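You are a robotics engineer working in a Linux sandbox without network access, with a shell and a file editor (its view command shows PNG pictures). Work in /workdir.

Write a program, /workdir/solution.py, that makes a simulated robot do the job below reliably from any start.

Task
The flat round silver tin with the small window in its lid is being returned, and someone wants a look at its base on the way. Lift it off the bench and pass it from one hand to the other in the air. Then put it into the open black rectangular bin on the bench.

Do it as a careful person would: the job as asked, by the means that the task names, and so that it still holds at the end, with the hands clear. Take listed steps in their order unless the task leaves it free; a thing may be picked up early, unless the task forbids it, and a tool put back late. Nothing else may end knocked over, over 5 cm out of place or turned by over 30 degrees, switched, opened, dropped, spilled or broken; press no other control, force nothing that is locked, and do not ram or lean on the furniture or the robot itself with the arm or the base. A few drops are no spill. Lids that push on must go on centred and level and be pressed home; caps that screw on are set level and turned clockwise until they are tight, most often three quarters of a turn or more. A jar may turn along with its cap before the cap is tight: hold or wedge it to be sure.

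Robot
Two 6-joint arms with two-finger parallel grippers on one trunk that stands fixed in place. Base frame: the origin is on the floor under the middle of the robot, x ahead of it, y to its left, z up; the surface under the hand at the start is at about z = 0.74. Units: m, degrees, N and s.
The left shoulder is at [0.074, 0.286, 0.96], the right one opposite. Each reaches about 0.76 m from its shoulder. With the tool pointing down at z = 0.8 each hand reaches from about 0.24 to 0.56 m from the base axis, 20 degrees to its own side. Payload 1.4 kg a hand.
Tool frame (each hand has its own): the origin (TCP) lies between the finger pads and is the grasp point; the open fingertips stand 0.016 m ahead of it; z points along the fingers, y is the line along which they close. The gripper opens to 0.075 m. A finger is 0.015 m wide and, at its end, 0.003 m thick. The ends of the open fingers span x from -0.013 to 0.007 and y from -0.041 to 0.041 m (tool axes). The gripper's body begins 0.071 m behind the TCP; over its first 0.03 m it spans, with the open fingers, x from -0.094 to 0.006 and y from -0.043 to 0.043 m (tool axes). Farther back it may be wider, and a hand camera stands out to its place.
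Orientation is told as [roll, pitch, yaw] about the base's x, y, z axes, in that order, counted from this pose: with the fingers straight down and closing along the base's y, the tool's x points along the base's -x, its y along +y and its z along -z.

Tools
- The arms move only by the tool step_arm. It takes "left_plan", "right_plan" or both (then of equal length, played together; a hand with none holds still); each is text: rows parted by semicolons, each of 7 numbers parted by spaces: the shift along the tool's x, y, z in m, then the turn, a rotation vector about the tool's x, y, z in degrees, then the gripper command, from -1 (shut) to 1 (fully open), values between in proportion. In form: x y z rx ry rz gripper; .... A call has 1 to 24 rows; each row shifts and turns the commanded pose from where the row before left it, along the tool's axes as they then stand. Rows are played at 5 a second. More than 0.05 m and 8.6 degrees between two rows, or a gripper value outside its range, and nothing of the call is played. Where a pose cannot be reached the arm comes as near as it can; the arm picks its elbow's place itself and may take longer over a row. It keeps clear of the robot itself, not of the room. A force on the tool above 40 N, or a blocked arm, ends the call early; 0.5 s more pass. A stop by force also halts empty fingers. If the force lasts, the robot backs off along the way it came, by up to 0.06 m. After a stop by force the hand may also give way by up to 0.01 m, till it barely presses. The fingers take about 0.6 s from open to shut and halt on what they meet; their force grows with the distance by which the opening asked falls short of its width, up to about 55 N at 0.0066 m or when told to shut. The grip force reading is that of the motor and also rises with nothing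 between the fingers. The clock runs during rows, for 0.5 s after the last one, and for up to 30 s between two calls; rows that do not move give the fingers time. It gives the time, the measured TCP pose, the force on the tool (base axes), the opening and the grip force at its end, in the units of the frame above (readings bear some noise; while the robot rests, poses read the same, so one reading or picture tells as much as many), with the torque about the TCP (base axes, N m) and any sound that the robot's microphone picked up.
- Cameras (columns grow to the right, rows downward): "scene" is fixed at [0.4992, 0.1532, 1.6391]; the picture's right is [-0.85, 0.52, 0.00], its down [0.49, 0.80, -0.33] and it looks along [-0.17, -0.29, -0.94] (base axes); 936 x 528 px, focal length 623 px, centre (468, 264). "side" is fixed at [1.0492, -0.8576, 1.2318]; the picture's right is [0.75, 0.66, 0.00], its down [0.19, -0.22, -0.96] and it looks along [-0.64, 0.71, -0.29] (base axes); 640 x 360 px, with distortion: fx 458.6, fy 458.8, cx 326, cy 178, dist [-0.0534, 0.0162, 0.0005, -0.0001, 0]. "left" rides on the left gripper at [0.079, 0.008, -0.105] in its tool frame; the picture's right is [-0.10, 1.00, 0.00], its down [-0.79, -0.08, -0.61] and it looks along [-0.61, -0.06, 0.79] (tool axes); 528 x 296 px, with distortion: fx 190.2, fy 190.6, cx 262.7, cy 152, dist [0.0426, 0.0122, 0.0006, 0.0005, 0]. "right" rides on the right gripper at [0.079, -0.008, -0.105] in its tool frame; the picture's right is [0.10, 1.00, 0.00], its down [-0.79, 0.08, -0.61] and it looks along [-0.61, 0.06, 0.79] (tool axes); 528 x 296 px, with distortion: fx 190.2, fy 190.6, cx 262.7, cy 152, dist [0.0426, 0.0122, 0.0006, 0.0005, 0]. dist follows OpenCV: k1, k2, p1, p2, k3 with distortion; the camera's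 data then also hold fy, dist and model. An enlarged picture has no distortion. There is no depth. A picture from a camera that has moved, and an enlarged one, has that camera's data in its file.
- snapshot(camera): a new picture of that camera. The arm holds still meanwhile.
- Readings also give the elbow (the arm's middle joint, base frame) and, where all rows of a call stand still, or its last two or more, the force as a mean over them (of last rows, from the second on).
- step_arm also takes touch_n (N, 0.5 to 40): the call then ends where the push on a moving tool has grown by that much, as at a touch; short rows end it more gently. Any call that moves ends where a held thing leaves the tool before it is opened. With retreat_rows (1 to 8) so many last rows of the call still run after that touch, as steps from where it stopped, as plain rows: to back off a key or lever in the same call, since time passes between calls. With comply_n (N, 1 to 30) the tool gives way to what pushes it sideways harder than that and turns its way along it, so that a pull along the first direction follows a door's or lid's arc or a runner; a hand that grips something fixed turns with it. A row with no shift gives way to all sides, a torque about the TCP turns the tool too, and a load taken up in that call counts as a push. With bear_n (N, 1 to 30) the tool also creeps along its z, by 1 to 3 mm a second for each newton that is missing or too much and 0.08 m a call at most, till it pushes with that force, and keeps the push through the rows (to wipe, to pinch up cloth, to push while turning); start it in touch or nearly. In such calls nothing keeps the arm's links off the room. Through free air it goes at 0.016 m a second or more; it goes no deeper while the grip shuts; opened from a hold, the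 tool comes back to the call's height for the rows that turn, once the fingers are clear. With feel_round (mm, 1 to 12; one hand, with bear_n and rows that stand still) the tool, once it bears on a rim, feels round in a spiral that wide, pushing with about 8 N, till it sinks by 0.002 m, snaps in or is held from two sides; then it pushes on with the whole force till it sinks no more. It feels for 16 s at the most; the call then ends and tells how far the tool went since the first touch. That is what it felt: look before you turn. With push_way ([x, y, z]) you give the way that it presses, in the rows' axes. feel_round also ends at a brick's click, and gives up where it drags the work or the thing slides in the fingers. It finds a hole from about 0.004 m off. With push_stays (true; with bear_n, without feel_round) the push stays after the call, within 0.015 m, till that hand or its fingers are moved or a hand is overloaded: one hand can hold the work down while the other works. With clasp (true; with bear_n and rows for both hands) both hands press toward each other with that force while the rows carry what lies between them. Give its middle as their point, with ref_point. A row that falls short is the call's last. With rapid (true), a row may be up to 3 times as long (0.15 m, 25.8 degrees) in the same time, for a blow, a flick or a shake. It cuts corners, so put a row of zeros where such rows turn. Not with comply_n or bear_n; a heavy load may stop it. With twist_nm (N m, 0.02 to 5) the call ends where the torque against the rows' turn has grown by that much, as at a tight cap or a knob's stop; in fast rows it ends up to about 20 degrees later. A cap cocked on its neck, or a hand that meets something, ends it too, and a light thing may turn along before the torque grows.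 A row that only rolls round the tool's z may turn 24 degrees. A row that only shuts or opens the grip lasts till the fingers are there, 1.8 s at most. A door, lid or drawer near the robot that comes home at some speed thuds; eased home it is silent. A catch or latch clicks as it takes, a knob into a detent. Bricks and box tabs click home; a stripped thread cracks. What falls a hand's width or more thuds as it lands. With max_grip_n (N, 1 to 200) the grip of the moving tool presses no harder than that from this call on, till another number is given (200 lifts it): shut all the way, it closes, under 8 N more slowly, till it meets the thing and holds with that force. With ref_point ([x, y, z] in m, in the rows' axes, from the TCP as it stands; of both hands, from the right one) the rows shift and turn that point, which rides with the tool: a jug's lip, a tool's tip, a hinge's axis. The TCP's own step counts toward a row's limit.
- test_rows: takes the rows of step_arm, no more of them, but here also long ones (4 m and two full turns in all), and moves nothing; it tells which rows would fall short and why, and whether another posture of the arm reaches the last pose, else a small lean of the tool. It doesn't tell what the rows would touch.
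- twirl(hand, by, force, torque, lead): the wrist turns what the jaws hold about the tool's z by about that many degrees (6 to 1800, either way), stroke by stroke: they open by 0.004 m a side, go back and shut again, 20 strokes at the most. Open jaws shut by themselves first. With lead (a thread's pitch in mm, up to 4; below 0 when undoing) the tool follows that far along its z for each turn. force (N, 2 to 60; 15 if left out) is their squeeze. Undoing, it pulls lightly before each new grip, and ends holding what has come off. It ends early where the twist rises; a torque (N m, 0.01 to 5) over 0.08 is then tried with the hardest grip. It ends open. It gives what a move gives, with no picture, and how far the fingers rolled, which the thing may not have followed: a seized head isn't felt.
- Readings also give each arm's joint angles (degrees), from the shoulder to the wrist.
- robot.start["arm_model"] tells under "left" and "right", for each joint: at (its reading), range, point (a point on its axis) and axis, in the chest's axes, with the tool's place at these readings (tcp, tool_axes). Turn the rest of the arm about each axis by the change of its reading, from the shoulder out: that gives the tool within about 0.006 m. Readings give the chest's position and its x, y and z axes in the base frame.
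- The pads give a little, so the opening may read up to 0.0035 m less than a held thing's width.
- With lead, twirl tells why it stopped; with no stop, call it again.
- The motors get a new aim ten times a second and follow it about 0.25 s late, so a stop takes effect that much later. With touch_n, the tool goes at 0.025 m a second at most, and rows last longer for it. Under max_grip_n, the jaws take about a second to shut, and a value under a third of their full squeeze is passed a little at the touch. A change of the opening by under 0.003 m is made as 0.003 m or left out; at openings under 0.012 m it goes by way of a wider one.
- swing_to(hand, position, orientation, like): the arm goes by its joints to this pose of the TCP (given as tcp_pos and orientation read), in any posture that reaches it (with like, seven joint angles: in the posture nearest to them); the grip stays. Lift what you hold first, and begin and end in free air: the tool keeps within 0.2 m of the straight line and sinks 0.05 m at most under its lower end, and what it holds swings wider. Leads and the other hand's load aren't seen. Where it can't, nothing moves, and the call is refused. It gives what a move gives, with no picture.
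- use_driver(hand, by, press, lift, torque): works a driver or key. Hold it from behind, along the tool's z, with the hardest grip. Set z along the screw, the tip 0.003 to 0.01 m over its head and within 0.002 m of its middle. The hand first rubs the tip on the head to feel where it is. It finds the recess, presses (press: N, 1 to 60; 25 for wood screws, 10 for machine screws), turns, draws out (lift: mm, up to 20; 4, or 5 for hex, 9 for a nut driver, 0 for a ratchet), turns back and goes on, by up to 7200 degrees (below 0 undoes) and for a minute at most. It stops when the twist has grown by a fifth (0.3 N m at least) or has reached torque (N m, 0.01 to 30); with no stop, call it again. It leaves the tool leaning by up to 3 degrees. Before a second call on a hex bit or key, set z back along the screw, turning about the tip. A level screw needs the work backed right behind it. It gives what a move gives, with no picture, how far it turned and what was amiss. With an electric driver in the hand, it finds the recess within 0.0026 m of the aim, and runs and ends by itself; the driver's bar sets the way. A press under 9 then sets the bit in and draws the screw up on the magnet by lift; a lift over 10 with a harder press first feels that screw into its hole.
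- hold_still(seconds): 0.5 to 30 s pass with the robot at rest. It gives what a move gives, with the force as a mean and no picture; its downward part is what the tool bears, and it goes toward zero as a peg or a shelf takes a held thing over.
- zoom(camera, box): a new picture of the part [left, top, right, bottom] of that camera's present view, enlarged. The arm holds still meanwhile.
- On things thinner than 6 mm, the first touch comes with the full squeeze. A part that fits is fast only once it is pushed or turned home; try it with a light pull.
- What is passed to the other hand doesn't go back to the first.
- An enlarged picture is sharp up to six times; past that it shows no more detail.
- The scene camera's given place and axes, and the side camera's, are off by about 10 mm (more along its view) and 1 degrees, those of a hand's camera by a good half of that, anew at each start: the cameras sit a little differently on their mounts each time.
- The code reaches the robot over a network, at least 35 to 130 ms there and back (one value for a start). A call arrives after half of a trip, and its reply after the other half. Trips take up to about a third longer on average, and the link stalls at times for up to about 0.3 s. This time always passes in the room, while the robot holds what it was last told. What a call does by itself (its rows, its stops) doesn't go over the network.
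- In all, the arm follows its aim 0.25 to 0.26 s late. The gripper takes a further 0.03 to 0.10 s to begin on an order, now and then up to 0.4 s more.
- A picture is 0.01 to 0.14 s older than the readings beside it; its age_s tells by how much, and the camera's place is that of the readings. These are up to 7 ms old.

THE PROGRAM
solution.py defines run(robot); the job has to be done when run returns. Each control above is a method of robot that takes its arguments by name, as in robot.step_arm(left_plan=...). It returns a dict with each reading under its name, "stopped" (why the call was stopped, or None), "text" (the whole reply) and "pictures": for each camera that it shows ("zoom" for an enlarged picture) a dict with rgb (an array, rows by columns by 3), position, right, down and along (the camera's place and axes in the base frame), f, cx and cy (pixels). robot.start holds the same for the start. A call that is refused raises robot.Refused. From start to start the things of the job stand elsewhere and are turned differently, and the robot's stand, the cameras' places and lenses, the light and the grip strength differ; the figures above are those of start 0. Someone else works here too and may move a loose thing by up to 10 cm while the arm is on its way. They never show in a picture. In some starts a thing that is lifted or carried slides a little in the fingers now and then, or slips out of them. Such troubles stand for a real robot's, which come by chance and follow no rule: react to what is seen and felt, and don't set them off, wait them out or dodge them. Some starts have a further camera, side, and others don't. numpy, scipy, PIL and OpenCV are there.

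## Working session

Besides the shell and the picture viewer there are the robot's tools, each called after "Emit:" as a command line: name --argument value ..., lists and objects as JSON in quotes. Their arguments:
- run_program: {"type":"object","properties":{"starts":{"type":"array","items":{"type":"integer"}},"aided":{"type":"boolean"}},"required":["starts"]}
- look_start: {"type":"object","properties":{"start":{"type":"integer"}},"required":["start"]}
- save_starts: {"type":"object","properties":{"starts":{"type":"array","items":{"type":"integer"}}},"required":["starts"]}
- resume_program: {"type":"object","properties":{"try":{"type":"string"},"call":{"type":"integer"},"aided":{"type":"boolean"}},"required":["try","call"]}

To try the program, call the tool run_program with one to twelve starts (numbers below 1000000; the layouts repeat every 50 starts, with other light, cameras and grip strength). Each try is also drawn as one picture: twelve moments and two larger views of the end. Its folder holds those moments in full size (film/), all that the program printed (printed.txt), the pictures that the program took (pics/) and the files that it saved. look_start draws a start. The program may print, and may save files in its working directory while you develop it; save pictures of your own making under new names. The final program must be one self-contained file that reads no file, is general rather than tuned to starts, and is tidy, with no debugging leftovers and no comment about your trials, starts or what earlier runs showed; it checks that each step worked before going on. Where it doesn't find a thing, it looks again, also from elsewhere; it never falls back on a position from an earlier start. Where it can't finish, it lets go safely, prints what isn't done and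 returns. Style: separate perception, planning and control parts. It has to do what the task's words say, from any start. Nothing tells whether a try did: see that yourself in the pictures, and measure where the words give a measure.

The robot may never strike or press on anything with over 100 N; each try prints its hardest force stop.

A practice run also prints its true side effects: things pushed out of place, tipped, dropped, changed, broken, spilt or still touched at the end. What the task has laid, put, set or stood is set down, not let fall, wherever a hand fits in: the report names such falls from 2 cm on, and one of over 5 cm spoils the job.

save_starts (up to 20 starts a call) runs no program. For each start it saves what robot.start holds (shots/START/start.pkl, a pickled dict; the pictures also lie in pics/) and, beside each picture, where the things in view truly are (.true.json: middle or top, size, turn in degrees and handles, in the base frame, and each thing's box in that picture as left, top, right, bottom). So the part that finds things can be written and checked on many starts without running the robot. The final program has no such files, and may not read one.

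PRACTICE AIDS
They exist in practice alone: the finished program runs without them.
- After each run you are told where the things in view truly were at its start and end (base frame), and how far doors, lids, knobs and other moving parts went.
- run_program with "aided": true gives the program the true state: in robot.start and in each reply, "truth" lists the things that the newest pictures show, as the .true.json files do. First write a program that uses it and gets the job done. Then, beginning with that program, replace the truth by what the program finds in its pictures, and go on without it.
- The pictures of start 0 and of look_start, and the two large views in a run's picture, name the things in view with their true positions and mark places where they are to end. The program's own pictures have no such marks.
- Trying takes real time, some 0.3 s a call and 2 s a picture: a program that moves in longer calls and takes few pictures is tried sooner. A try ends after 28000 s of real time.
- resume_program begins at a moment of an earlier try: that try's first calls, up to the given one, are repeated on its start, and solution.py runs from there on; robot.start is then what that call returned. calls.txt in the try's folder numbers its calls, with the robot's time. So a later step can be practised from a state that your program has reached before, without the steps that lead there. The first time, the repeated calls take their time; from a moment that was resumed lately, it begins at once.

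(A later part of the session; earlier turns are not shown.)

```bash
cd /workdir && ls && wc -l src/*.py && cat src/a_head.py src/b_perception.py
```

```text
build.sh
cand.py
devlib.py
exp1.py
fing.py
kin.py
lib.py
mont.py
pics
pm.py
pm2.py
runs
shots
solution.py
src
st.py
start0
summ.py
t1.py
t10.py
t11.py
t12.py
t13.py
t2.py
t3.py
t4.py
t5.py
t6.py
t7.py
t8.py
t9.py
th.py
tk.py
tp1.py
tp2.py
tp3.py
tpl.py
viz
  103 src/a_head.py
  449 src/b_perception.py
  310 src/c_planning.py
  150 src/d_control.py
  289 src/e_job.py
   64 src/z_dev.py
 1365 total
"""Lift the silver tin, show its base, pass it to the other hand and lay it in the black bin."""

from dataclasses import dataclass

import cv2
import numpy as np
from scipy.spatial import cKDTree
from scipy.spatial.transform import Rotation

# Sizes in metres, angles in degrees unless a name says otherwise.
BENCH_Z = 0.74
TIN_RADIUS = 0.033
TIN_HEIGHT = 0.025
WINDOW_RADIUS = 0.0198
BIN_HALF = np.array([0.07, 0.10])
BIN_HEIGHT = 0.07
BIN_WALL = 0.004
BIN_FLOOR = 0.004
FULL_OPENING = 0.075

UP = np.array([0.0, 0.0, 1.0])
POINTING_DOWN = np.diag([-1.0, 1.0, -1.0])


# ======================================================================================
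# Geometry
# ======================================================================================

def unit(vectors):
    return vectors / np.linalg.norm(vectors, axis=-1, keepdims=True)


def turn(axes, angles):
    """Rotation matrix (or a stack of them) from angles about fixed axes, such as "z" or "yz"."""
    return Rotation.from_euler(axes, angles, degrees=True).as_matrix()


def turn_by(vector):
    """Rotation matrix from a rotation vector in degrees."""
    return Rotation.from_rotvec(vector, degrees=True).as_matrix()


def turn_vector(matrix):
    return Rotation.from_matrix(matrix).as_rotvec(degrees=True)


def turn_between(start, end):
    """The smallest rotation that takes one direction to another."""
    return Rotation.align_vectors([end], [start])[0].as_matrix()


def angle_between(a, b):
    return float(np.degrees(np.arccos(np.clip(unit(a) @ unit(b), -1.0, 1.0))))


def bearing(vector):
    return float(np.degrees(np.arctan2(vector[1], vector[0])))


@dataclass(frozen=True)
class Pose:
    """A frame: its origin, and its axes as the columns of a matrix."""

    at: np.ndarray
    axes: np.ndarray

    def __mul__(self, other):
        return Pose(self.outward(other.at), self.axes @ other.axes)

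    def inverse(self):
        return Pose(-self.axes.T @ self.at, self.axes.T)

    def outward(self, points):
        """Points of this frame, told in the parent frame."""
        return np.asarray(points) @ self.axes.T + self.at

    def inward(self, points):
        """Points of the parent frame, told in this frame."""
        return (np.asarray(points) - self.at) @ self.axes

    def shifted(self, shift):
        return Pose(self.at + shift, self.axes)

    def turned(self, rotation):
        """Turned about its own axes."""
        return Pose(self.at, self.axes @ rotation)

    def nudged(self, change):
        """Shifted by change[:3] and turned about its origin by change[3:], in the parent's axes."""
        return Pose(self.at + change[:3], turn_by(change[3:]) @ self.axes)

    def toward(self, other, share):
        swing = turn_vector(other.axes @ self.axes.T)
        return self.nudged(share * np.r_[other.at - self.at, swing])

    def gap_to(self, other):
        """Distance and angle to another pose."""
        swing = turn_vector(other.axes @ self.axes.T)
        return float(np.linalg.norm(other.at - self.at)), float(np.linalg.norm(swing))


def upright(x, y, z, yaw=0.0):
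    return Pose(np.array([x, y, z], float), turn("z", yaw))


# ======================================================================================
# Perception
# ======================================================================================

# The outline of one finger as its hand camera sees it: tool axes, mm, y counted from the pad.
FINGER_BACK = np.array([(6.5, 2.4, 13), (6.5, 3.9, 5), (6.5, 5.6, -5), (6.5, 7.7, -15),
                        (6.5, 12.1, -25), (6.5, 16.3, -35), (6.5, 20.5, -45), (6.5, 23.2, -52)]) / 1000
FINGER_FRONT = np.array([(-8, 0.8, 13), (-14, 0.6, 6), (-22, 0.8, -3), (-31, 1.5, -13),
                         (-40, 2.1, -23), (-50, 3.0, -33)]) / 1000
FINGER_TIP = np.array([6.5, 1.0, 12.7]) / 1000
ALONG_Y = np.array([0.0, 1.0, 0.0])
TONES = np.array([[1 / 3, 1 / 3, 1 / 3], [2, -1, -1], [0, 1.5, -1.5]], np.float32).T
ANY_TONE, BRIGHTNESS, REDNESS = np.zeros(3), np.array([1.0, 0.0, 0.0]), np.array([0.0, 1.0, 0.0])
FAINT_EDGE = 0.1


def camera_pose(picture):
    axes = np.array([picture["right"], picture["down"], picture["along"]], float).T
    return Pose(np.array(picture["position"], float), Rotation.from_matrix(axes).as_matrix())


class View:
    """A picture with its camera's pose."""

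    def __init__(self, picture, pose):
        self.pose = pose
        self.focal = np.array([picture["f"], picture.get("fy", picture["f"])])
        self.centre = np.array([picture["cx"], picture["cy"]]) - 0.5
        self.distortion = picture.get("dist")
        self.colours = cv2.GaussianBlur(picture["rgb"].astype(np.float32), (0, 0), 0.8) + 15
        self.hidden = np.zeros(self.colours.shape[:2], np.uint8)

    def pixels(self, points):
        local = self.pose.inward(points)
        depth = np.maximum(local[..., 2], 0.01)
        x, y = local[..., 0] / depth, local[..., 1] / depth
        if self.distortion is not None:
            k1, k2, p1, p2, k3 = self.distortion
            r2 = np.minimum(x * x + y * y, 4.0)
            bulge = 1 + r2 * (k1 + r2 * (k2 + r2 * k3))
            x, y = (x * bulge + 2 * p1 * x * y + p2 * (r2 + 2 * x * x),
                    y * bulge + 2 * p2 * x * y + p1 * (r2 + 2 * y * y))
        return np.stack([x, y], axis=-1) * self.focal + self.centre

    def pixels_per_metre(self, point):
        return self.focal[0] / np.linalg.norm(point - self.pose.at)

    def hide(self, points):
        """Mark the part of the picture that a convex body with these corners covers."""
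        hull = cv2.convexHull(np.round(self.pixels(points)).astype(np.int32))
        cv2.fillConvexPoly(self.hidden, hull, 1)
        cv2.polylines(self.hidden, [hull], True, 1, thickness=5)

    def hide_gripper(self, tool, opening):
        finger = np.vstack([FINGER_BACK, FINGER_FRONT, [(0.0065, 0, -0.06), (-0.093, 0.003, -0.06)]])
        for side in (1, -1):
            self.hide(tool.outward((finger + ALONG_Y * opening / 2) * [1, side, 1]))
        reach = opening / 2 + 0.028
        self.hide(tool.outward([(x, y, z) for x in (0.008, -0.093) for y in (-reach, reach)
                                for z in (-0.054, -0.13)]))

    def read(self, pixels):
        """The colours at these pixels, and whether each is in plain sight."""
        flat = pixels.reshape(-1, 2).astype(np.float32)
        rows = np.resize(flat, (len(flat) // 4096 + 1, 4096, 2))
        colours = cv2.remap(self.colours, rows, None, cv2.INTER_LINEAR, borderMode=cv2.BORDER_REPLICATE)
        hidden = cv2.remap(self.hidden, rows, None, cv2.INTER_NEAREST, borderValue=1)
        return (colours.reshape(-1, 3)[:len(flat)].reshape(pixels.shape[:-1] + (3,)),
                hidden.reshape(-1)[:len(flat)].reshape(pixels.shape[:-1]) == 0)

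    def tones(self, pixels):
        """As `read`, but as log brightness, redness and yellowness, which the light changes little."""
        colours, in_sight = self.read(pixels)
        return np.log(colours) @ TONES, in_sight

    def tones_at(self, points):
        return self.tones(self.pixels(points))


@dataclass
class Outline:
    """Edge points of a thing. `rising` points to the side of an edge that has more of the tone `cue`."""

    points: np.ndarray
    tangents: np.ndarray
    rising: np.ndarray
    cue: np.ndarray

    @staticmethod
    def of(points, tangents, rising=0.0, cue=ANY_TONE):
        return Outline(*np.broadcast_arrays(np.asarray(points, float), tangents, rising, cue))

    @staticmethod
    def of_line(start, end, count, rising=0.0, cue=ANY_TONE):
        shares = (np.arange(count)[:, None] + 0.5) / count
        return Outline.of(start + shares * (end - start), unit(end - start), rising, cue)

    @staticmethod
    def joined(parts):
        return Outline(*(np.vstack([getattr(part, name) for part in parts])
                         for name in ("points", "tangents", "rising", "cue")))


@dataclass
class Sighting:
    """Where a thing was seen, the share of its outline in sight and the share of that which fits."""

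    pose: Pose
    in_sight: float
    fitting: float


def edge_directions(view, pose, outline):
    """The outline's pixels, with the directions along it and across it (to the rising side)."""
    pixels = view.pixels(pose.outward(outline.points))
    along = unit(view.pixels(pose.outward(outline.points + 1e-4 * outline.tangents)) - pixels + 1e-12)
    across = np.stack([-along[:, 1], along[:, 0]], axis=-1)
    rising = view.pixels(pose.outward(outline.points + 1e-4 * outline.rising)) - pixels
    return pixels, along, np.where((rising * across).sum(axis=1, keepdims=True) < 0, -across, across)


def nearby_edges(view, pose, outline, reach):
    """For each outline point, its few best edges: how many pixels off they lie and how clear they are."""
    pixels, along, across = edge_directions(view, pose, outline)
    offsets = np.arange(-np.ceil(reach) - 1.25, np.ceil(reach) + 1.3, 0.25)
    line = pixels[:, None] + offsets[:, None] * across[:, None]
    colours = np.mean([view.read(line + aside * along[:, None])[0] for aside in (-1.5, 0, 1.5)], axis=0)
    steps = np.log(colours[:, 8:] / colours[:, :-8]) @ TONES
    linear = (colours[:, 8:] - colours[:, :-8]).mean(axis=2) / colours.mean(axis=(1, 2))[:, None]
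    steps[..., 0] = linear
    strength = np.where(outline.cue.any(axis=1)[:, None], np.einsum("pkt,pt->pk", steps, outline.cue),
                        np.linalg.norm(steps, axis=2))
    middle = np.maximum(strength[:, 1:-1], 0)
    peaks = middle * (middle >= strength[:, 2:]) * (middle > strength[:, :-2]) * view.read(line[:, 5:-5])[1]
    best = np.argsort(-peaks, axis=1)[:, :6]
    peaks = np.take_along_axis(peaks, best, axis=1)
    return offsets[5:-5][best], peaks ** 2 / (peaks ** 2 + FAINT_EDGE ** 2)


def best_step(slopes, offsets, clearness, changes, reach, tries):
    """The step in the fitted values that lays most outline points on edges, sought from many beginnings."""
    size = slopes.shape[1]
    narrowing = np.linalg.cholesky(np.linalg.inv(np.eye(size) + 0.5 * slopes.T @ slopes / len(slopes) / reach ** 2))
    steps = np.random.default_rng(0).normal(size=(tries, size)) @ narrowing.T
    steps[0] = 0
    for blur in np.r_[np.geomspace(max(reach / 3, 0.8), 0.8, 8), 0.8]:
        misses = offsets - (steps @ slopes.T)[..., None]
        pulls = clearness / (1 + (misses / blur) ** 2) ** 2
        chosen = pulls.argmax(axis=2)[..., None]
        weights = np.take_along_axis(pulls, chosen, axis=2)[..., 0] / (2 * blur ** 2)
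        aims = np.take_along_axis(np.broadcast_to(offsets, misses.shape), chosen, axis=2)[..., 0]
        stiffness = (slopes.T * weights[:, None]) @ slopes + np.eye(size)
        steps = np.linalg.solve(stiffness, ((weights * aims) @ slopes - changes)[..., None])[..., 0]
    support = (clearness / (1 + (offsets - (steps @ slopes.T)[..., None]) ** 2)).max(axis=2).sum(axis=1)
    return steps[np.argmax(support - ((changes + steps) ** 2).sum(axis=1))]


def fit_outline(view, place, outline_from, spread, reach):
    """Robust fit of a thing's outline to the edges within `reach` pixels of it.

    `place` gives the thing's pose for a vector of changes whose likely sizes are `spread`;
    `outline_from` gives its outline for the camera's position in the thing's frame.
    """
    changes = np.zeros(len(spread))
    for window, tries in ((reach, 150), (reach / 2, 60), (3.0, 20), (2.0, 1)):
        pose = place(changes * spread)
        outline = outline_from(pose.inward(view.pose.at))
        pixels, _, across = edge_directions(view, pose, outline)
        slopes = np.stack([
            ((view.pixels(place((changes + 0.01 * step) * spread).outward(outline.points)) - pixels)
             * across).sum(axis=1) / 0.01 for step in np.eye(len(spread))], axis=1)
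        changes += best_step(slopes, *nearby_edges(view, pose, outline, max(window, 2.0)), changes, window, tries)
    pose = place(changes * spread)
    outline = outline_from(pose.inward(view.pose.at))
    offsets, clearness = nearby_edges(view, pose, outline, 2.0)
    in_sight = view.tones_at(pose.outward(outline.points))[1]
    fits = in_sight & ((np.abs(offsets) <= 1.25) & (clearness > 0.3)).any(axis=1)
    return Sighting(pose, float(in_sight.mean()), float(fits.sum() / max(in_sight.sum(), 1)))


def grid(*ranges):
    return np.stack(np.meshgrid(*ranges, indexing="ij"), axis=-1).reshape(-1, len(ranges))


def best_apart(scores, places, apart, count):
    """Indices of the highest scores whose places lie some way from each other."""
    scores, chosen = scores.copy(), []
    while len(chosen) < count and len(scores) and scores.max() > 0:
        chosen.append(int(scores.argmax()))
        scores[np.linalg.norm(places - places[chosen[-1]], axis=1) < apart] = 0
    return chosen


def best_of(options):
    """Of pairs of a score and a choice, the best choice, or None if there are none."""
    return max(options, key=lambda option: option[0])[1] if options else None


def mean_where(values, wanted):
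    return (values * wanted).sum(axis=-1) / np.maximum(wanted.sum(axis=-1), 1)


# ---- The hand camera's place on its gripper ------------------------------------------

def finger_outline(opening):
    parts = []
    for side in (1, -1):
        for edge in (FINGER_BACK, FINGER_FRONT):
            corners = (edge + ALONG_Y * opening / 2) * [1, side, 1]
            parts += [Outline.of_line(a, b, 3) for a, b in zip(corners, corners[1:])]
        parts.append(Outline.of([(FINGER_TIP + ALONG_Y * opening / 2) * [1, side, 1]] * 3, ALONG_Y))
    return Outline.joined(parts)


def find_mount(picture, nominal, opening):
    """The hand camera's true pose in the tool frame, from the fingers in its picture."""
    view = View(picture, Pose(np.zeros(3), np.eye(3)))
    outline = finger_outline(opening)
    normals = edge_directions(view, nominal.inverse(), outline)[2]
    shifts = grid(np.arange(-13, 13.1), np.arange(-13.5, 14, 1.5), np.arange(-26, 27, 2.0)) / 1000
    pixels = view.pixels(nominal.inward(outline.points) - shifts[:, None])
    steps = np.linalg.norm(view.tones(pixels + 1.5 * normals)[0] - view.tones(pixels - 1.5 * normals)[0], axis=2)
    rough = nominal.shifted(nominal.axes @ shifts[np.argmax((steps / (steps + 0.15)).mean(axis=1))])
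    fit = fit_outline(view, lambda change: rough.nudged(change).inverse(), lambda _: outline,
                      np.array([0.006] * 3 + [0.5] * 3), 3.5)
    return fit.pose.inverse() if fit.fitting > 0.6 else nominal


# ---- The tin: its frame lies in its middle, with z out of the face that is seen --------

def spokes(count):
    angles = np.arange(count) * 2 * np.pi / count
    return np.stack([np.cos(angles), np.sin(angles), np.zeros(count)], axis=1)


def tin_hull(tin):
    return tin.outward(np.vstack([TIN_RADIUS * spokes(16) + side * UP * TIN_HEIGHT / 2 for side in (1, -1)]))


def face_outline(with_window):
    out, top = spokes(48), UP * TIN_HEIGHT / 2
    along = np.cross(UP, out)
    parts = [Outline.of(TIN_RADIUS * out + top, along, -out, BRIGHTNESS)]
    if with_window:
        parts.append(Outline.of(WINDOW_RADIUS * out[::2] + top, along[::2], out[::2], BRIGHTNESS))
    return Outline.joined(parts)


def tin_likeness(view, places, axes, with_window):
    """How much the picture looks like the tin's top face at each of these places (at most 1)."""
    out, top = spokes(16), UP * TIN_HEIGHT / 2
    probes = np.vstack([0.025 * out, 0.041 * out, 0.012 * out[::2], 0.005 * out[::4]]) + top
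    tones, in_sight = view.tones_at(places[:, None] + probes @ axes.T)
    face, around, middle = np.split(tones[..., 0], [16, 32], axis=1)
    face_seen, around_seen, middle_seen = np.split(in_sight, [16, 32], axis=1)
    level = mean_where(face, face_seen)[:, None]
    stands_out = mean_where(np.tanh((face - around) / 0.25), face_seen & around_seen)
    uneven = mean_where(np.minimum(np.abs(face - level), 0.25), face_seen)
    colour = np.abs(mean_where(tones[:, :16, 1], face_seen)) + np.abs(mean_where(tones[:, :16, 2], face_seen))
    window = np.tanh(mean_where(level - middle, middle_seen) / 0.25)
    score = (0.6 * stands_out + 0.4 * window if with_window else stands_out) - 1.5 * uneven - 0.3 * colour
    return score * ((face_seen & around_seen).mean(axis=1) > 0.4)


def fit_tin(view, rough, outline_from, spread, reach):
    """Fit the tin's place and tilt; its turn about its own axis stays as in `rough`."""
    return fit_outline(view, lambda change: rough * upright(0, 0, 0).nudged(np.r_[change, 0.0]),
                       outline_from, spread, reach)


def find_tin(view, places, slant, with_window):
    """The tin lying within about `slant` degrees of level near one of these places, or None."""
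    places = places[view.tones_at(places)[1]]
    if len(places) == 0:
        return None
    found = []
    for index in best_apart(tin_likeness(view, places, np.eye(3), with_window), places, 0.02, 4):
        fit = fit_tin(view, upright(*places[index]), lambda _: face_outline(with_window),
                      np.array([0.02] * 3 + [slant] * 2), 0.007 * view.pixels_per_metre(places[index]))
        likeness = tin_likeness(view, fit.pose.at[None], fit.pose.axes, with_window)[0]
        note("tin?", fit=fit, likeness=likeness, window=with_window)
        if fit.fitting > 0.65 and fit.in_sight > 0.5 and likeness > 0.3:
            found.append((likeness + fit.fitting, fit.pose))
    return best_of(found)


def body_outline(camera):
    """All edges of the tin that a camera at this place in its frame can see."""
    out = spokes(48)
    along = np.cross(UP, out)
    facing = out @ camera > TIN_RADIUS
    parts = []
    for side in (1, -1):
        face = side * UP * TIN_HEIGHT / 2
        slope = side * unit(camera - face)[2]
        seen = facing | (slope > 0.05)
        parts.append(Outline.of(TIN_RADIUS * out[seen] + face, along[seen]))
        if side == 1 and slope > 0.15:
            parts.append(Outline.of(WINDOW_RADIUS * out[::2] + face, along[::2], out[::2], BRIGHTNESS))
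        graze = np.degrees(np.arccos(min(TIN_RADIUS / np.linalg.norm(camera[:2]), 1)))
        flank = TIN_RADIUS * turn("z", bearing(camera) + side * graze)[:, 0]
        parts.append(Outline.of_line(flank - 0.9 * face, flank + 0.9 * face, 7))
    return Outline.joined(parts)


def body_likeness(view, pose, shifts):
    """How well edges follow the tin's outline round a smooth, colourless wall, for each shift of `pose`."""
    camera = pose.inward(view.pose.at)
    outline = body_outline(camera)
    _, along, across = edge_directions(view, pose, outline)
    pixels = view.pixels(pose.outward(outline.points) + shifts[:, None])
    steps = [np.linalg.norm(view.tones(pixels + 1.5 * way)[0] - view.tones(pixels - 1.5 * way)[0], axis=2)
             for way in (across, along)]
    edges = mean_where((steps[0] - steps[1]) / (steps[0] + steps[1] + 0.15), view.read(pixels)[1])
    wall = TIN_RADIUS * turn("z", bearing(camera) + np.arange(-50, 51, 12.5)[:, None])[..., 0]
    upper, lower = (view.tones_at(pose.outward(wall + side * UP * 0.007) + shifts[:, None])[0] for side in (1, -1))
    colour = np.linalg.norm((upper + lower)[..., 1:] / 2, axis=2).mean(axis=1)
    return edges - 0.5 * colour - 0.5 * np.linalg.norm(upper - lower, axis=2).mean(axis=1)


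def find_raised_tin(view, expected, reach, slant):
    """The tin in the air, within about `reach` and `slant` degrees of where it is expected, or None."""
    ray = unit(expected.at - view.pose.at)
    sideways = np.arange(-reach, reach + 1e-6, 1.5 / view.pixels_per_metre(expected.at))
    shifts = grid(sideways, sideways, np.arange(-reach, reach + 1e-6, 0.01)) @ turn_between(UP, ray).T
    scores = body_likeness(view, expected, shifts) - 0.1 * (np.linalg.norm(shifts, axis=1) / reach) ** 2
    found = []
    for index in best_apart(scores + 1, shifts, 0.006, 6):
        fit = fit_tin(view, expected.shifted(shifts[index]), body_outline, np.array([0.006] * 3 + [slant] * 2), 5.0)
        score = fit.fitting + body_likeness(view, fit.pose, np.zeros((1, 3)))[0]
        note("raised?", score=score, fit=fit)
        if score > 0.75 and fit.in_sight > 0.5:
            found.append((score, fit.pose))
    note("raised", seen=best_of(found), expected=expected, score=max([f[0] for f in found] + [0]))
    return best_of(found)


def find_held_tin(view, tool, held):
    """The tin's pose in the tool frame, where it may have slid or swung since it was `held`, or None."""
    def place(change):
        return tool * held.nudged(np.array([change[0], 0, change[1], 0, change[2], 0]))

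    fit = fit_outline(view, place, body_outline, np.array([0.008, 0.008, 8.0]),
                      0.012 * view.pixels_per_metre(tool.outward(held.at)))
    note("held", fit=fit, held=tool.inverse() * fit.pose, was=held)
    return tool.inverse() * fit.pose if fit.fitting > 0.6 else None


def places_near(centre, reach, step):
    """A level grid of places round `centre`."""
    offsets = np.arange(-reach, reach + step / 2, step)
    return centre + grid(offsets, offsets, [0.0])


def on_bench(view, point, height):
    """Where the camera's ray through `point` comes down to this height over the bench."""
    ray = point - view.pose.at
    return view.pose.at + ray * (BENCH_Z + height - view.pose.at[2]) / ray[2]


def find_clutter(view, tin):
    """Places round the tin where the picture shows something of another colour than wood or grey."""
    places = places_near(tin.at, 0.1, 0.004)
    view.hide(tin_hull(tin))
    tones, in_sight = view.tones_at(places)
    colours = tones[:, 1:]
    wood = np.median(colours[in_sight], axis=0)
    share = np.clip(colours @ wood / (wood @ wood), -0.3, 1.6)
    strange = in_sight & (np.linalg.norm(colours - share[:, None] * wood, axis=1) > 0.4)
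    side = round(len(places) ** 0.5)
    solid = cv2.morphologyEx(strange.reshape(side, side).astype(np.uint8), cv2.MORPH_OPEN, np.ones((2, 2)))
    return places[solid.ravel() > 0]


# ---- The bin: its frame lies on the bench under its middle ----------------------------

BIN_CORNERS = np.c_[np.array([(1, -1), (1, 1), (-1, 1), (-1, -1)]) * BIN_HALF, np.zeros(4)]
BIN_SIDES = [(BIN_CORNERS[index], BIN_CORNERS[(index + 1) % 4], outward)
             for index, outward in enumerate(spokes(4))]


def bin_outline(camera):
    """The bin's silhouette, with the redder bench beyond it, and the edges of its lighter rim."""
    rim = UP * BIN_HEIGHT
    facing = [(camera - start) @ outward > 0 for start, _, outward in BIN_SIDES]
    parts = []
    for index, (start, end, outward) in enumerate(BIN_SIDES):
        trim = 0.008 * unit(end - start)
        first, last = start + trim, end - trim
        count = round(np.linalg.norm(end - start) / 0.008)
        foot = 0 if facing[index] else rim
        parts.append(Outline.of_line(first + foot, last + foot, count, outward, REDNESS))
        if facing[index]:
            parts.append(Outline.of_line(first + rim, last + rim, count // 2, -outward, BRIGHTNESS))
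        else:
            inner = rim - BIN_WALL * outward
            parts.append(Outline.of_line(first + inner, last + inner, count // 2, outward, BRIGHTNESS))
        if facing[index] != facing[index - 1]:
            corner = start - 0.001 * np.sign(start)
            beyond = np.sign(start)
            parts.append(Outline.of_line(corner + 0.1 * rim, corner + 0.9 * rim, 7, beyond, REDNESS))
    return Outline.joined(parts)


def fit_bin(view, rough, shift, slant):
    """The bin within about `shift` of a rough pose and `slant` degrees of level."""
    return fit_outline(view, rough.nudged, bin_outline, np.array([shift, shift, min(shift, 0.015), slant, slant, 4.0]),
                       2 * shift * view.pixels_per_metre(rough.at))


def bin_likeness(view, places, axes):
    """How much the picture looks like a dark, colourless box on redder or brighter ground at each place."""
    contrast, seen, inner_tones = [], [], []
    for start, end, outward in BIN_SIDES:
        side = np.linspace(start, end, 11)[1::2]
        facing = (view.pose.at - places - axes @ start) @ (axes @ outward) > 0
        inner, inner_seen = view.tones_at(places[:, None] + (side - 0.011 * outward + UP * BIN_HEIGHT) @ axes.T)
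        outer, outer_seen = view.tones_at(places[:, None] + (side + 0.011 * outward) @ axes.T
                                          + ~facing[:, None, None] * BIN_HEIGHT * axes[:, 2])
        contrast.append(np.tanh((outer - inner) @ [0.7, 1.0, 0.0] / 0.3))
        seen.append(inner_seen & outer_seen)
        inner_tones.append(inner)
    contrast, seen, inner_tones = (np.concatenate(part, axis=1) for part in (contrast, seen, inner_tones))
    redness = inner_tones[..., 1]
    uneven = mean_where(np.abs(redness - mean_where(redness, seen)[:, None]), seen)
    return (mean_where(contrast, seen) - 2 * uneven) * np.minimum(seen.mean(axis=1) / 0.7, 1)


def find_bin(view, places, slant, yaws=None):
    """The bin near one of these places and yaws, standing within about `slant` degrees of level, or None."""
    tones, in_sight = view.tones_at(places[:, None] + UP * BIN_HEIGHT + 0.04 * spokes(8))
    redness = tones[..., 1]
    plain = mean_where(np.abs(redness - mean_where(redness, in_sight)[:, None]), in_sight) < 0.08
    places = places[plain & in_sight.any(axis=1) & (mean_where(redness, in_sight) < 0.25)]
    if len(places) == 0:
        return None
    yaws = np.arange(0, 180, 7.5) if yaws is None else yaws
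    scores = np.array([bin_likeness(view, places, turn("z", yaw)) for yaw in yaws])
    found = []
    for index in best_apart(scores.max(axis=0), places, 0.018, 5):
        rough = upright(*places[index], yaws[scores[:, index].argmax()])
        fit = fit_bin(view, rough, 0.015, slant)
        likeness = bin_likeness(view, fit.pose.at[None], fit.pose.axes)[0]
        note("bin?", fit=fit, likeness=likeness)
        if fit.fitting > 0.55 and fit.in_sight > 0.35 and likeness > 0.25:
            found.append((likeness + fit.fitting, fit.pose))
    return best_of(found)
```

```bash
cd /workdir && cat src/c_planning.py src/d_control.py
```

```text
# ======================================================================================
# Planning
# ======================================================================================

class Kinematics:
    """One arm: a turning base, three pitch joints in one plane, a sideways wrist and a roll.

    `skew` turns the tool's axes as the motors tell them into the axes that it truly has.
    """

    MOVING = [0, 1, 3, 4, 5, 6]

    def __init__(self, start, side):
        model = start["arm_model"][side]
        chest = Pose(np.array(start["chest position"]), np.array(start["chest axes"]).T)
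        self.flip = np.diag([1.0, 1.0 if side == "right" else -1.0, 1.0])
        self.skew = np.eye(3)
        self.home = np.array(model["at"])[self.MOVING]
        self.limits = np.array(model["range"])[self.MOVING]
        self.pivots = chest.outward(np.array(model["point"])[self.MOVING])
        self.axes = unit(np.array(model["axis"])[self.MOVING] @ chest.axes.T)
        tool_axes = Rotation.from_matrix(np.array(model["tool_axes"]).T).as_matrix()
        self.tool = chest * Pose(np.array(model["tcp"]), tool_axes)
        wrist = self.pivots[5] + self.axes[5] * ((self.pivots[4] - self.pivots[5]) @ self.axes[5])
        self.wrist_in_tool = self.tool.inward(wrist)
        self.base = self.pivots[0] * [1, 1, 0]
        self.shoulder = np.array([np.linalg.norm((self.pivots[1] - self.base)[:2]), self.pivots[1][2]])
        self.links = np.linalg.norm(np.diff([*self.pivots[1:4], wrist], axis=0), axis=1)
        self.signs = np.sign([self.axes[0] @ UP, 1, 1, 1,
                              np.cross(self.axes[4], self.tool.axes[:, 2]) @ self.axes[1],
                              self.axes[5] @ self.tool.axes[:, 2]])
        self.zero = self.home - self.signs * self._angles(self.tool.at, self.tool.axes)[0]

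    def own(self, pose):
        """This arm's counterpart of a pose that is given for the right arm."""
        return Pose(self.flip @ pose.at, self.flip @ pose.axes @ self.flip)

    def _angles(self, at, axes):
        """Geometric joint angles for tool poses, and the reach that is left over."""
        upper, fore, last = self.links
        axes = axes @ self.skew.T
        wrist = at + axes @ self.wrist_in_tool - self.base
        outward = unit(wrist * [1, 1, 0])
        across = np.cross(UP, outward)
        x, z = axes[..., 0], axes[..., 2]
        pitch = np.arctan2((z * outward).sum(-1), z[..., 2])
        pitch = np.where(pitch < -np.pi / 4, pitch + 2 * np.pi, pitch)
        out = (wrist * outward).sum(-1) - last * np.sin(pitch) - self.shoulder[0]
        rise = wrist[..., 2] - last * np.cos(pitch) - self.shoulder[1]
        span = np.hypot(out, rise)
        elbow = np.arccos(np.clip((span ** 2 - upper ** 2 - fore ** 2) / (2 * upper * fore), -1, 1))
        shoulder = np.arctan2(out, rise) - np.arctan2(fore * np.sin(elbow), upper + fore * np.cos(elbow))
        unrolled = np.cos(pitch)[..., None] * outward - np.sin(pitch)[..., None] * UP
        angles = [np.arctan2(outward[..., 1], outward[..., 0]), shoulder, elbow, pitch - shoulder - elbow,
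                  np.arcsin(np.clip((z * across).sum(-1), -1, 1)),
                  np.arctan2((x * np.cross(z, unrolled)).sum(-1), (x * unrolled).sum(-1))]
        return np.degrees(np.stack(angles, axis=-1)), upper + fore - span

    def joints(self, pose):
        return self.zero + self.signs * self._angles(pose.at, pose.axes)[0]

    def slack(self, at, axes):
        """How far tool poses lie inside the arm's range, in metres; a joint's degree counts 3 mm."""
        angles, reach = self._angles(at, axes)
        joints = self.zero + self.signs * angles
        inside = np.minimum(joints - self.limits[:, 0], self.limits[:, 1] - joints).min(axis=-1)
        return np.minimum(reach, 0.003 * (inside - 1))

    def least_slack(self, poses):
        return self.slack(np.array([pose.at for pose in poses]), np.array([pose.axes for pose in poses])).min()

    def pose(self, joints):
        pose = self.tool.turned(self.skew)
        for pivot, axis, change in reversed(list(zip(self.pivots, self.axes, joints - self.home))):
            rotation = turn_by(axis * change)
            pose = Pose(pivot - rotation @ pivot, rotation) * pose
        return pose


# ---- Shapes ---------------------------------------------------------------------------

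# Slices of a finger, in mm: z, how far its wedge reaches along -x, and its thickness.
FINGER_SLICES = [(16, -6, 3), (6, -14, 5), (-4, -23, 7), (-14, -32, 10), (-24, -41, 14),
                 (-34, -51, 19), (-44, -64, 24), (-54, -93, 28), (-63, -93, 28)]
LOWEST_FINGER_CORNER = np.array([0.0065, 0.0, 0.016])


def hand_points(opening):
    """Points on the surface of a hand, with its wrist and camera, in the tool frame."""
    half = 500 * opening
    points = [(x, side * y, z) for z, far, thick in FINGER_SLICES for side in (1, -1)
              for y in (half, half + thick) for x in np.linspace(far, 7, int((7 - far) / 12) + 2)]
    points += [(x, y, z) for z in (-63, -73, -83) for x in np.linspace(-94, 7, 9) for y in np.linspace(-43, 43, 7)
               if x in (-94, 7) or abs(y) == 43]
    points += [(30 * x - 44, 30 * y, z) for x, y, _ in spokes(10) for z in range(-95, -190, -15)]
    points += [(-94, y, -104) for y in (-18, 0, 18)]
    points += [(x, 0, -113) for x in range(-8, 80, 12)]
    points += [(88 + x, y, z - 115) for x, z in ((14, 2), (2, -14), (-14, -2), (-2, 14)) for y in (-19, 0, 19)]
    return np.array(points) / 1000


OPEN_HAND = hand_points(FULL_OPENING)


def beyond_walls(points):
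    """How far points in the bin's frame lie outside the middle of its walls, seen from above."""
    beyond = np.abs(points[..., :2]) - (BIN_HALF - BIN_WALL / 2)
    return np.linalg.norm(np.maximum(beyond, 0), axis=-1) + np.minimum(beyond.max(axis=-1), 0)


def wall_distance(points):
    """Distance from points in the bin's frame to its walls."""
    return np.hypot(beyond_walls(points), np.maximum(points[..., 2] - BIN_HEIGHT, 0)) - BIN_WALL / 2


def lies_in(bin_pose, point):
    return bool(beyond_walls(bin_pose.inward(point)) < 0)


def rim_grip(tilt):
    """The tool in the tin's frame, gripping across it from above and leaning back by `tilt`."""
    axes = turn("y", -tilt) @ POINTING_DOWN
    lowest = (OPEN_HAND @ axes[2]).min()
    return Pose(np.array([-axes[0] @ LOWEST_FINGER_CORNER, 0.0, 0.005 - TIN_HEIGHT / 2 - lowest]), axes)


def face_grip(heading, hand_up):
    """The tool in the tin's frame, gripping lid and base; its y points up or down as `hand_up` is 1 or -1."""
    ahead = turn("z", heading)[:, 0]
    axes = np.stack([np.cross(hand_up * UP, ahead), hand_up * UP, ahead], axis=1)
    return Pose(axes @ [0.003, 0.0, -0.017], axes)


def shortfall(value, wanted):
    return np.maximum(wanted - value, 0)


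def cheapest(options):
    return best_of([(-cost, choice) for cost, choice in options])


# ---- Picking up -----------------------------------------------------------------------

TRUNK_FRONT = 0.15
CAMERA_IN_TOOL = np.array([0.079, 0.0, -0.105])
# A steep hand leaves no room for the other one; a flat hand's camera keeps its fingers off the bench.
TILT_COSTS = np.array([(0, 25), (15, 6), (25, 1), (35, 0), (45, 1), (52.5, 4), (55, 7), (57.5, 13)]).T


@dataclass
class Pick:
    """A way to take the tin off the bench: the heading of the approach and the hand's tilt."""

    heading: float
    tilt: float

    def grip(self, tin_at):
        return upright(*tin_at, self.heading) * rim_grip(self.tilt)

    def hover(self, tin_at):
        """Just short of the grip, with the fingers above the lid and the camera high enough to see it."""
        grip = self.grip(tin_at)
        rise = max(0.028, tin_at[2] + 0.072 - grip.outward(CAMERA_IN_TOOL)[2])
        return grip.shifted(turn("z", self.heading) @ [-0.032, 0.0, rise])

    def overlook(self, tin_at):
        """Above all that stands near, with the tin and its surroundings in the camera's sight."""
        tilt = min(self.tilt, 40)
        axes = turn("yz", [-tilt, self.heading]) @ POINTING_DOWN
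        camera = tin_at + 0.26 * turn("yz", [-tilt - 17, self.heading]) @ UP
        return Pose(camera - axes @ CAMERA_IN_TOOL, axes)


def plan_pick(arm, tin_at, bin_pose, clutter, rough=False):
    """The reachable pick that keeps clear of the bin, the clutter and the robot, or None.

    Where the places are only `rough`, a pick that just fails is good enough to go and look.
    """
    doubt = 0.04 if rough else 0.0
    radial = bearing(tin_at - arm.base)
    near = cKDTree(clutter) if len(clutter) else None
    options = []
    for swing, tilt in grid(np.arange(-80, 81, 10), np.arange(0, 57.6, 2.5)):
        pick = Pick(radial + swing, tilt)
        grip, hover, overlook = pick.grip(tin_at), pick.hover(tin_at), pick.overlook(tin_at)
        stations = [grip, grip.toward(hover, 0.5), hover, hover.toward(overlook, 0.4), overlook]
        slack = arm.least_slack(stations)
        if slack < -0.004 - doubt or arm.least_slack([overlook]) < -doubt / 4:
            continue
        points = np.vstack([station.outward(OPEN_HAND) for station in stations])
        room = min(points[:, 0].min() - TRUNK_FRONT, wall_distance(bin_pose.inward(points)).min())
        if room < 0.002 - doubt:
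            continue
        leeway = 1.0 if near is None else near.query(points[points[:, 2] < tin_at[2] + 0.04])[0].min()
        cost = (np.interp(tilt, *TILT_COSTS) + 0.04 * abs(swing) + 400 * shortfall(slack, 0.015)
                + 300 * shortfall(room, 0.03) + 2000 * shortfall(room, 0.012)
                + 200 * shortfall(leeway, 0.025) + 1000 * shortfall(leeway, 0.012))
        options.append((cost, pick))
    return cheapest(options)


# ---- Showing and passing; poses are given for the right arm, or with it as the giver ---

REST = Pose(np.array([0.33, -0.33, 0.98]), turn("y", -15) @ POINTING_DOWN)
LOOKOUTS = [REST, Pose(np.array([0.42, -0.14, 0.98]), REST.axes)]
SHOWING_PLACE = np.array([0.50, -0.18, 0.97])
RECEIVING_GRIP = face_grip(195, -1)
IN_LINE = 0.09


def plan_showing(arm, held):
    """A tool pose that turns the held tin's base out to the room."""
    options = []
    for heading, spin in grid(np.arange(-30, 31, 15), np.arange(60, 301, 15)):
        tool = arm.own(Pose(SHOWING_PLACE, turn("zyz", [spin, -90, heading]))) * held.inverse()
        options.append((1000 * shortfall(arm.least_slack([tool]), 0.045) + 0.2 * abs(heading) + 0.02 * spin, tool))
    return cheapest(options)


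@dataclass
class Receiving:
    """The taking hand's way to a tin that the other hand holds by its rim."""

    tin: Pose
    in_tin: Pose

    def grip(self, short=0.0):
        grip = self.tin * self.in_tin
        return grip.shifted(-short * grip.axes[:, 2])

    def overlook(self):
        """From above and well back, where the camera sees the lid."""
        lid_side = np.sign(self.in_tin.axes[2, 1])
        raised = self.grip().turned(turn("x", 25 * lid_side))
        return raised.shifted(raised.axes @ [0.0, 0.055 * lid_side, -0.145])


def plan_passing(giver, taker, held, bin_pose):
    """Where to pass the tin: in easy reach of both arms and, if that can be, not over the bin."""
    options = []
    for x, y, yaw in grid([0.38, 0.42, 0.46], [-0.17, -0.13, -0.09, -0.05], [60, 70, 80, 90]):
        way = Receiving(giver.own(Pose(np.array([x, y, 0.93]), turn("yz", [-20, yaw]))), giver.own(RECEIVING_GRIP))
        slack = min(giver.least_slack([way.tin * held.inverse()]),
                    taker.least_slack([way.overlook(), way.grip(IN_LINE), way.grip()]))
        aside = beyond_walls(bin_pose.inward(way.tin.at))
        options.append((300 * shortfall(slack, 0.045) + 40 * shortfall(aside, 0.07) + 0.01 * abs(yaw - 80) - y, way))
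    return cheapest(options)


# ---- Laying down ----------------------------------------------------------------------

LOOKING_DISTANCE = 0.17
RIM_DISTANCE = 0.09
BIN_SPOTS = grid(np.arange(-0.04, 0.041, 0.005), np.arange(-0.072, 0.073, 0.008), [BIN_FLOOR])


@dataclass
class Placing:
    """A way to set the tin down: the tool in the bin's frame at the touch, and its way in and out."""

    tool: Pose
    way_out: np.ndarray
    opening: float
    room: float

    def station(self, bin_pose, distance):
        return bin_pose * self.tool.shifted(distance * self.way_out)


def resting_height(slant):
    """Height of the tin's middle when it stands on its edge, `slant` degrees from lying flat."""
    return TIN_RADIUS * np.sin(np.radians(slant)) + TIN_HEIGHT / 2 * np.cos(np.radians(slant))


def plan_placing(arm, bin_pose, spots, held, grip_width, present):
    """The reachable way to one of the `spots` (in the bin's frame) that is clear of the walls, or None.

    It leaves the tin as flat as it can, and of like ways it takes the one nearest to the `present`
    tool pose. The hand stays on the robot's side of the bin's far edge, where tall things may stand.
    """
    opening = min(grip_width + 0.03, FULL_OPENING)
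    body = np.vstack([hand_points(opening), tin_hull(held)])
    radial = bearing(bin_pose.at - arm.base)
    far_edge = bin_pose.outward(BIN_CORNERS)[:, 0].max()
    options = []
    for swing, tilt, roll in grid(np.arange(-70, 71, 10), np.arange(0, 56, 5), [-90, 0, 90]):
        world_axes = turn("z", radial + swing) @ turn("y", -tilt) @ POINTING_DOWN @ turn("z", roll)
        slant = angle_between(world_axes @ held.axes[:, 2], UP)
        if slant > 62:
            continue
        axes = bin_pose.axes.T @ world_axes
        way_out = unit(UP - axes[:, 2])
        ats = spots + resting_height(slant) * UP - axes @ held.at
        slack = np.min([arm.slack(bin_pose.outward(ats + distance * way_out),
                                  np.broadcast_to(world_axes, (len(ats), 3, 3)))
                        for distance in (0, RIM_DISTANCE, LOOKING_DISTANCE)], axis=0)
        ats, slack = ats[slack > 0.002], slack[slack > 0.002]
        if len(ats) == 0:
            continue
        points = np.vstack([body @ axes.T + distance * way_out for distance in (0, 0.015, 0.03, 0.05)])
        room = wall_distance(ats[:, None] + points[points[:, 2] + ats[0, 2] < BIN_HEIGHT + 0.03]).min(axis=1)
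        behind = far_edge - bin_pose.outward(ats + 0.05 * way_out)[:, 0] - (body @ world_axes.T)[:, 0].max()
        costs = (0.06 * slant + 0.012 * abs(swing) + 0.005 * present.gap_to(Pose(present.at, world_axes))[1]
                 + 300 * shortfall(slack, 0.018) + 150 * shortfall(room, 0.022) + 500 * shortfall(room, 0.012)
                 + 100 * shortfall(behind, 0.04) * (far_edge > 0.6))
        best = int(costs.argmin())
        options.append((costs[best], Placing(Pose(ats[best], axes), way_out, opening, float(room[best]))))
    return cheapest(options)


# ======================================================================================
# Control
# ======================================================================================

ROWS_PER_CALL = 24
ROW_SHIFT = 0.04
ROW_TURN = 7.5
GRIP_FORCE = 35
CLEAR_HEIGHT = BENCH_Z + 0.15


class Setback(Exception):
    """A step did not work out, but may on another attempt."""


class Impasse(Exception):
    """The job can't be finished."""


def evenly_along(path, pace):
    """Poses along `path` (a function of 0 to 1) that lie one row apart at this share of full speed."""
    shares = np.linspace(0, 1, 25)
    poses = [path(share) for share in shares]
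    gaps = np.array([a.gap_to(b) for a, b in zip(poses, poses[1:])])
    rows = np.r_[0, np.cumsum((gaps / [ROW_SHIFT, ROW_TURN]).max(axis=1) / pace + 1e-9)]
    marks = np.linspace(0, rows[-1], int(rows[-1]) + 2)
    return [path(share) for share in np.interp(marks, rows, shares)]


class Hand:
    """One arm with its gripper and camera. `held` is the tin's pose in the tool frame, or None."""

    def __init__(self, robot, side):
        self.robot, self.side = robot, side
        self.arm = Kinematics(robot.start, side)
        self.asked_opening = FULL_OPENING
        self.held = None
        self.held_width = 0.0
        self._take_readings(robot.start)
        picture = robot.start["pictures"][side]
        self.told_mount = self.reading.inverse() * camera_pose(picture)
        self.mount = find_mount(picture, self.told_mount, self.opening)

    @property
    def pose(self):
        return self.reading.turned(self.arm.skew)

    def _take_readings(self, reply):
        self.reading = Pose(np.array(reply[f"{self.side}_tcp_pos"]),
                            turn("xyz", reply[f"{self.side}_orientation"]) @ POINTING_DOWN)
        self.opening = reply[f"{self.side}_grip_width"]
        if self.held is not None and self.opening < 0.6 * self.held_width:
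            self.held = None
            raise Setback(f"the tin slipped out of the {self.side} hand")

    def _play(self, poses, **limits):
        """Lead the tool from the first of these poses through the others."""
        poses = [pose.turned(self.arm.skew.T) for pose in poses]
        grip = 2 * self.asked_opening / FULL_OPENING - 1
        rows = [" ".join(f"{value:.5f}" for value in (*step.at, *turn_vector(step.axes), grip))
                for step in (a.inverse() * b for a, b in zip(poses, poses[1:]))]
        for first in range(0, len(rows), ROWS_PER_CALL):
            plan = "; ".join(rows[first:first + ROWS_PER_CALL])
            reply = self.robot.step_arm(**{f"{self.side}_plan": plan}, **limits)
            self._take_readings(reply)
            if reply["stopped"]:
                self.wait(1.5)
                raise Setback(f"the {self.side} arm {reply['stopped']}")

    def wait(self, seconds):
        self._take_readings(self.robot.hold_still(seconds=seconds))

    def slide(self, goal, pace=1.0):
        """Move in a straight line."""
        start = self.pose
        self._play(evenly_along(lambda share: start.toward(goal, share), pace))

    def settle(self, goal, within, pace=1.0, tries=3):
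        """Slide to `goal`, and make up for what the soft joints fall short unless something is in the way."""
        distance, angle = self.pose.gap_to(goal)
        for _ in range(tries):
            if distance < within and angle < 2:
                return
            self.slide(goal, pace)
            distance, angle = self.pose.gap_to(goal)
            if distance > 0.035:
                break
        if distance > within + 0.01 or angle > 10:
            raise Setback(f"the {self.side} hand can't get to where it is needed")

    def travel(self, goal, within=0.02):
        """Move through free air with all joints turning evenly, which keeps them in range."""
        distance, angle = self.pose.gap_to(goal)
        if distance > within or angle > 5:
            start, end = self.arm.joints(self.pose), self.arm.joints(goal)
            self._play(evenly_along(lambda share: self.arm.pose(start + share * (end - start)), 1.0))
        distance, angle = self.pose.gap_to(goal)
        if distance > within or angle > 5:
            self.settle(goal, within)

    def rise(self, pace=1.0):
        """Go straight up till the hand is clear of what stands on the bench."""
        missing = CLEAR_HEIGHT - self.pose.at[2]
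        if missing > 0.02:
            self.slide(self.pose.shifted(missing * UP), pace)

    def park(self):
        self.rise()
        if self.held is None:
            self.asked_opening = FULL_OPENING
        self.travel(self.arm.own(REST), 0.03)

    def open(self, opening=FULL_OPENING):
        """Open the fingers, and make sure that they have."""
        self.held, self.asked_opening = None, opening
        for _ in range(3):
            self._play([self.pose] * 2)
            if self.opening > opening - 0.004:
                return
        raise Setback(f"the {self.side} hand doesn't open")

    def grasp(self, held, width):
        """Shut the fingers on the tin, which should then be this wide and sit about as in `held`."""
        self.asked_opening = 0.0
        self._play([self.pose] * 2, max_grip_n=GRIP_FORCE)
        self.wait(0.5)
        if not -0.0055 < self.opening - width < 0.003:
            self.open()
            raise Setback(f"the {self.side} hand missed the tin")
        self.held, self.held_width = Pose(held.at * [1, 0, 1], held.axes), self.opening

    def look(self):
        """A picture from the hand's camera; it also tells anew how a held tin sits."""
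        picture = self.robot.snapshot(camera=self.side)["pictures"][self.side]
        self.reading = camera_pose(picture) * self.told_mount.inverse()
        view = View(picture, self.pose * self.mount)
        note("look", hand=self)
        view.hide_gripper(self.pose, self.opening)
        if self.held is not None:
            self.held = find_held_tin(view, self.pose, self.held) or self.held
            view.hide(tin_hull(self.pose * self.held))
        return view

    def level_by(self, seen):
        """Learn the tool's skew from a thing that truly stands level; tell where that thing then is."""
        in_tool = self.pose.inverse() * seen
        self.arm.skew = self.reading.axes.T @ turn_between(seen.axes[:, 2], UP) @ self.pose.axes
        return self.pose * in_tool
```

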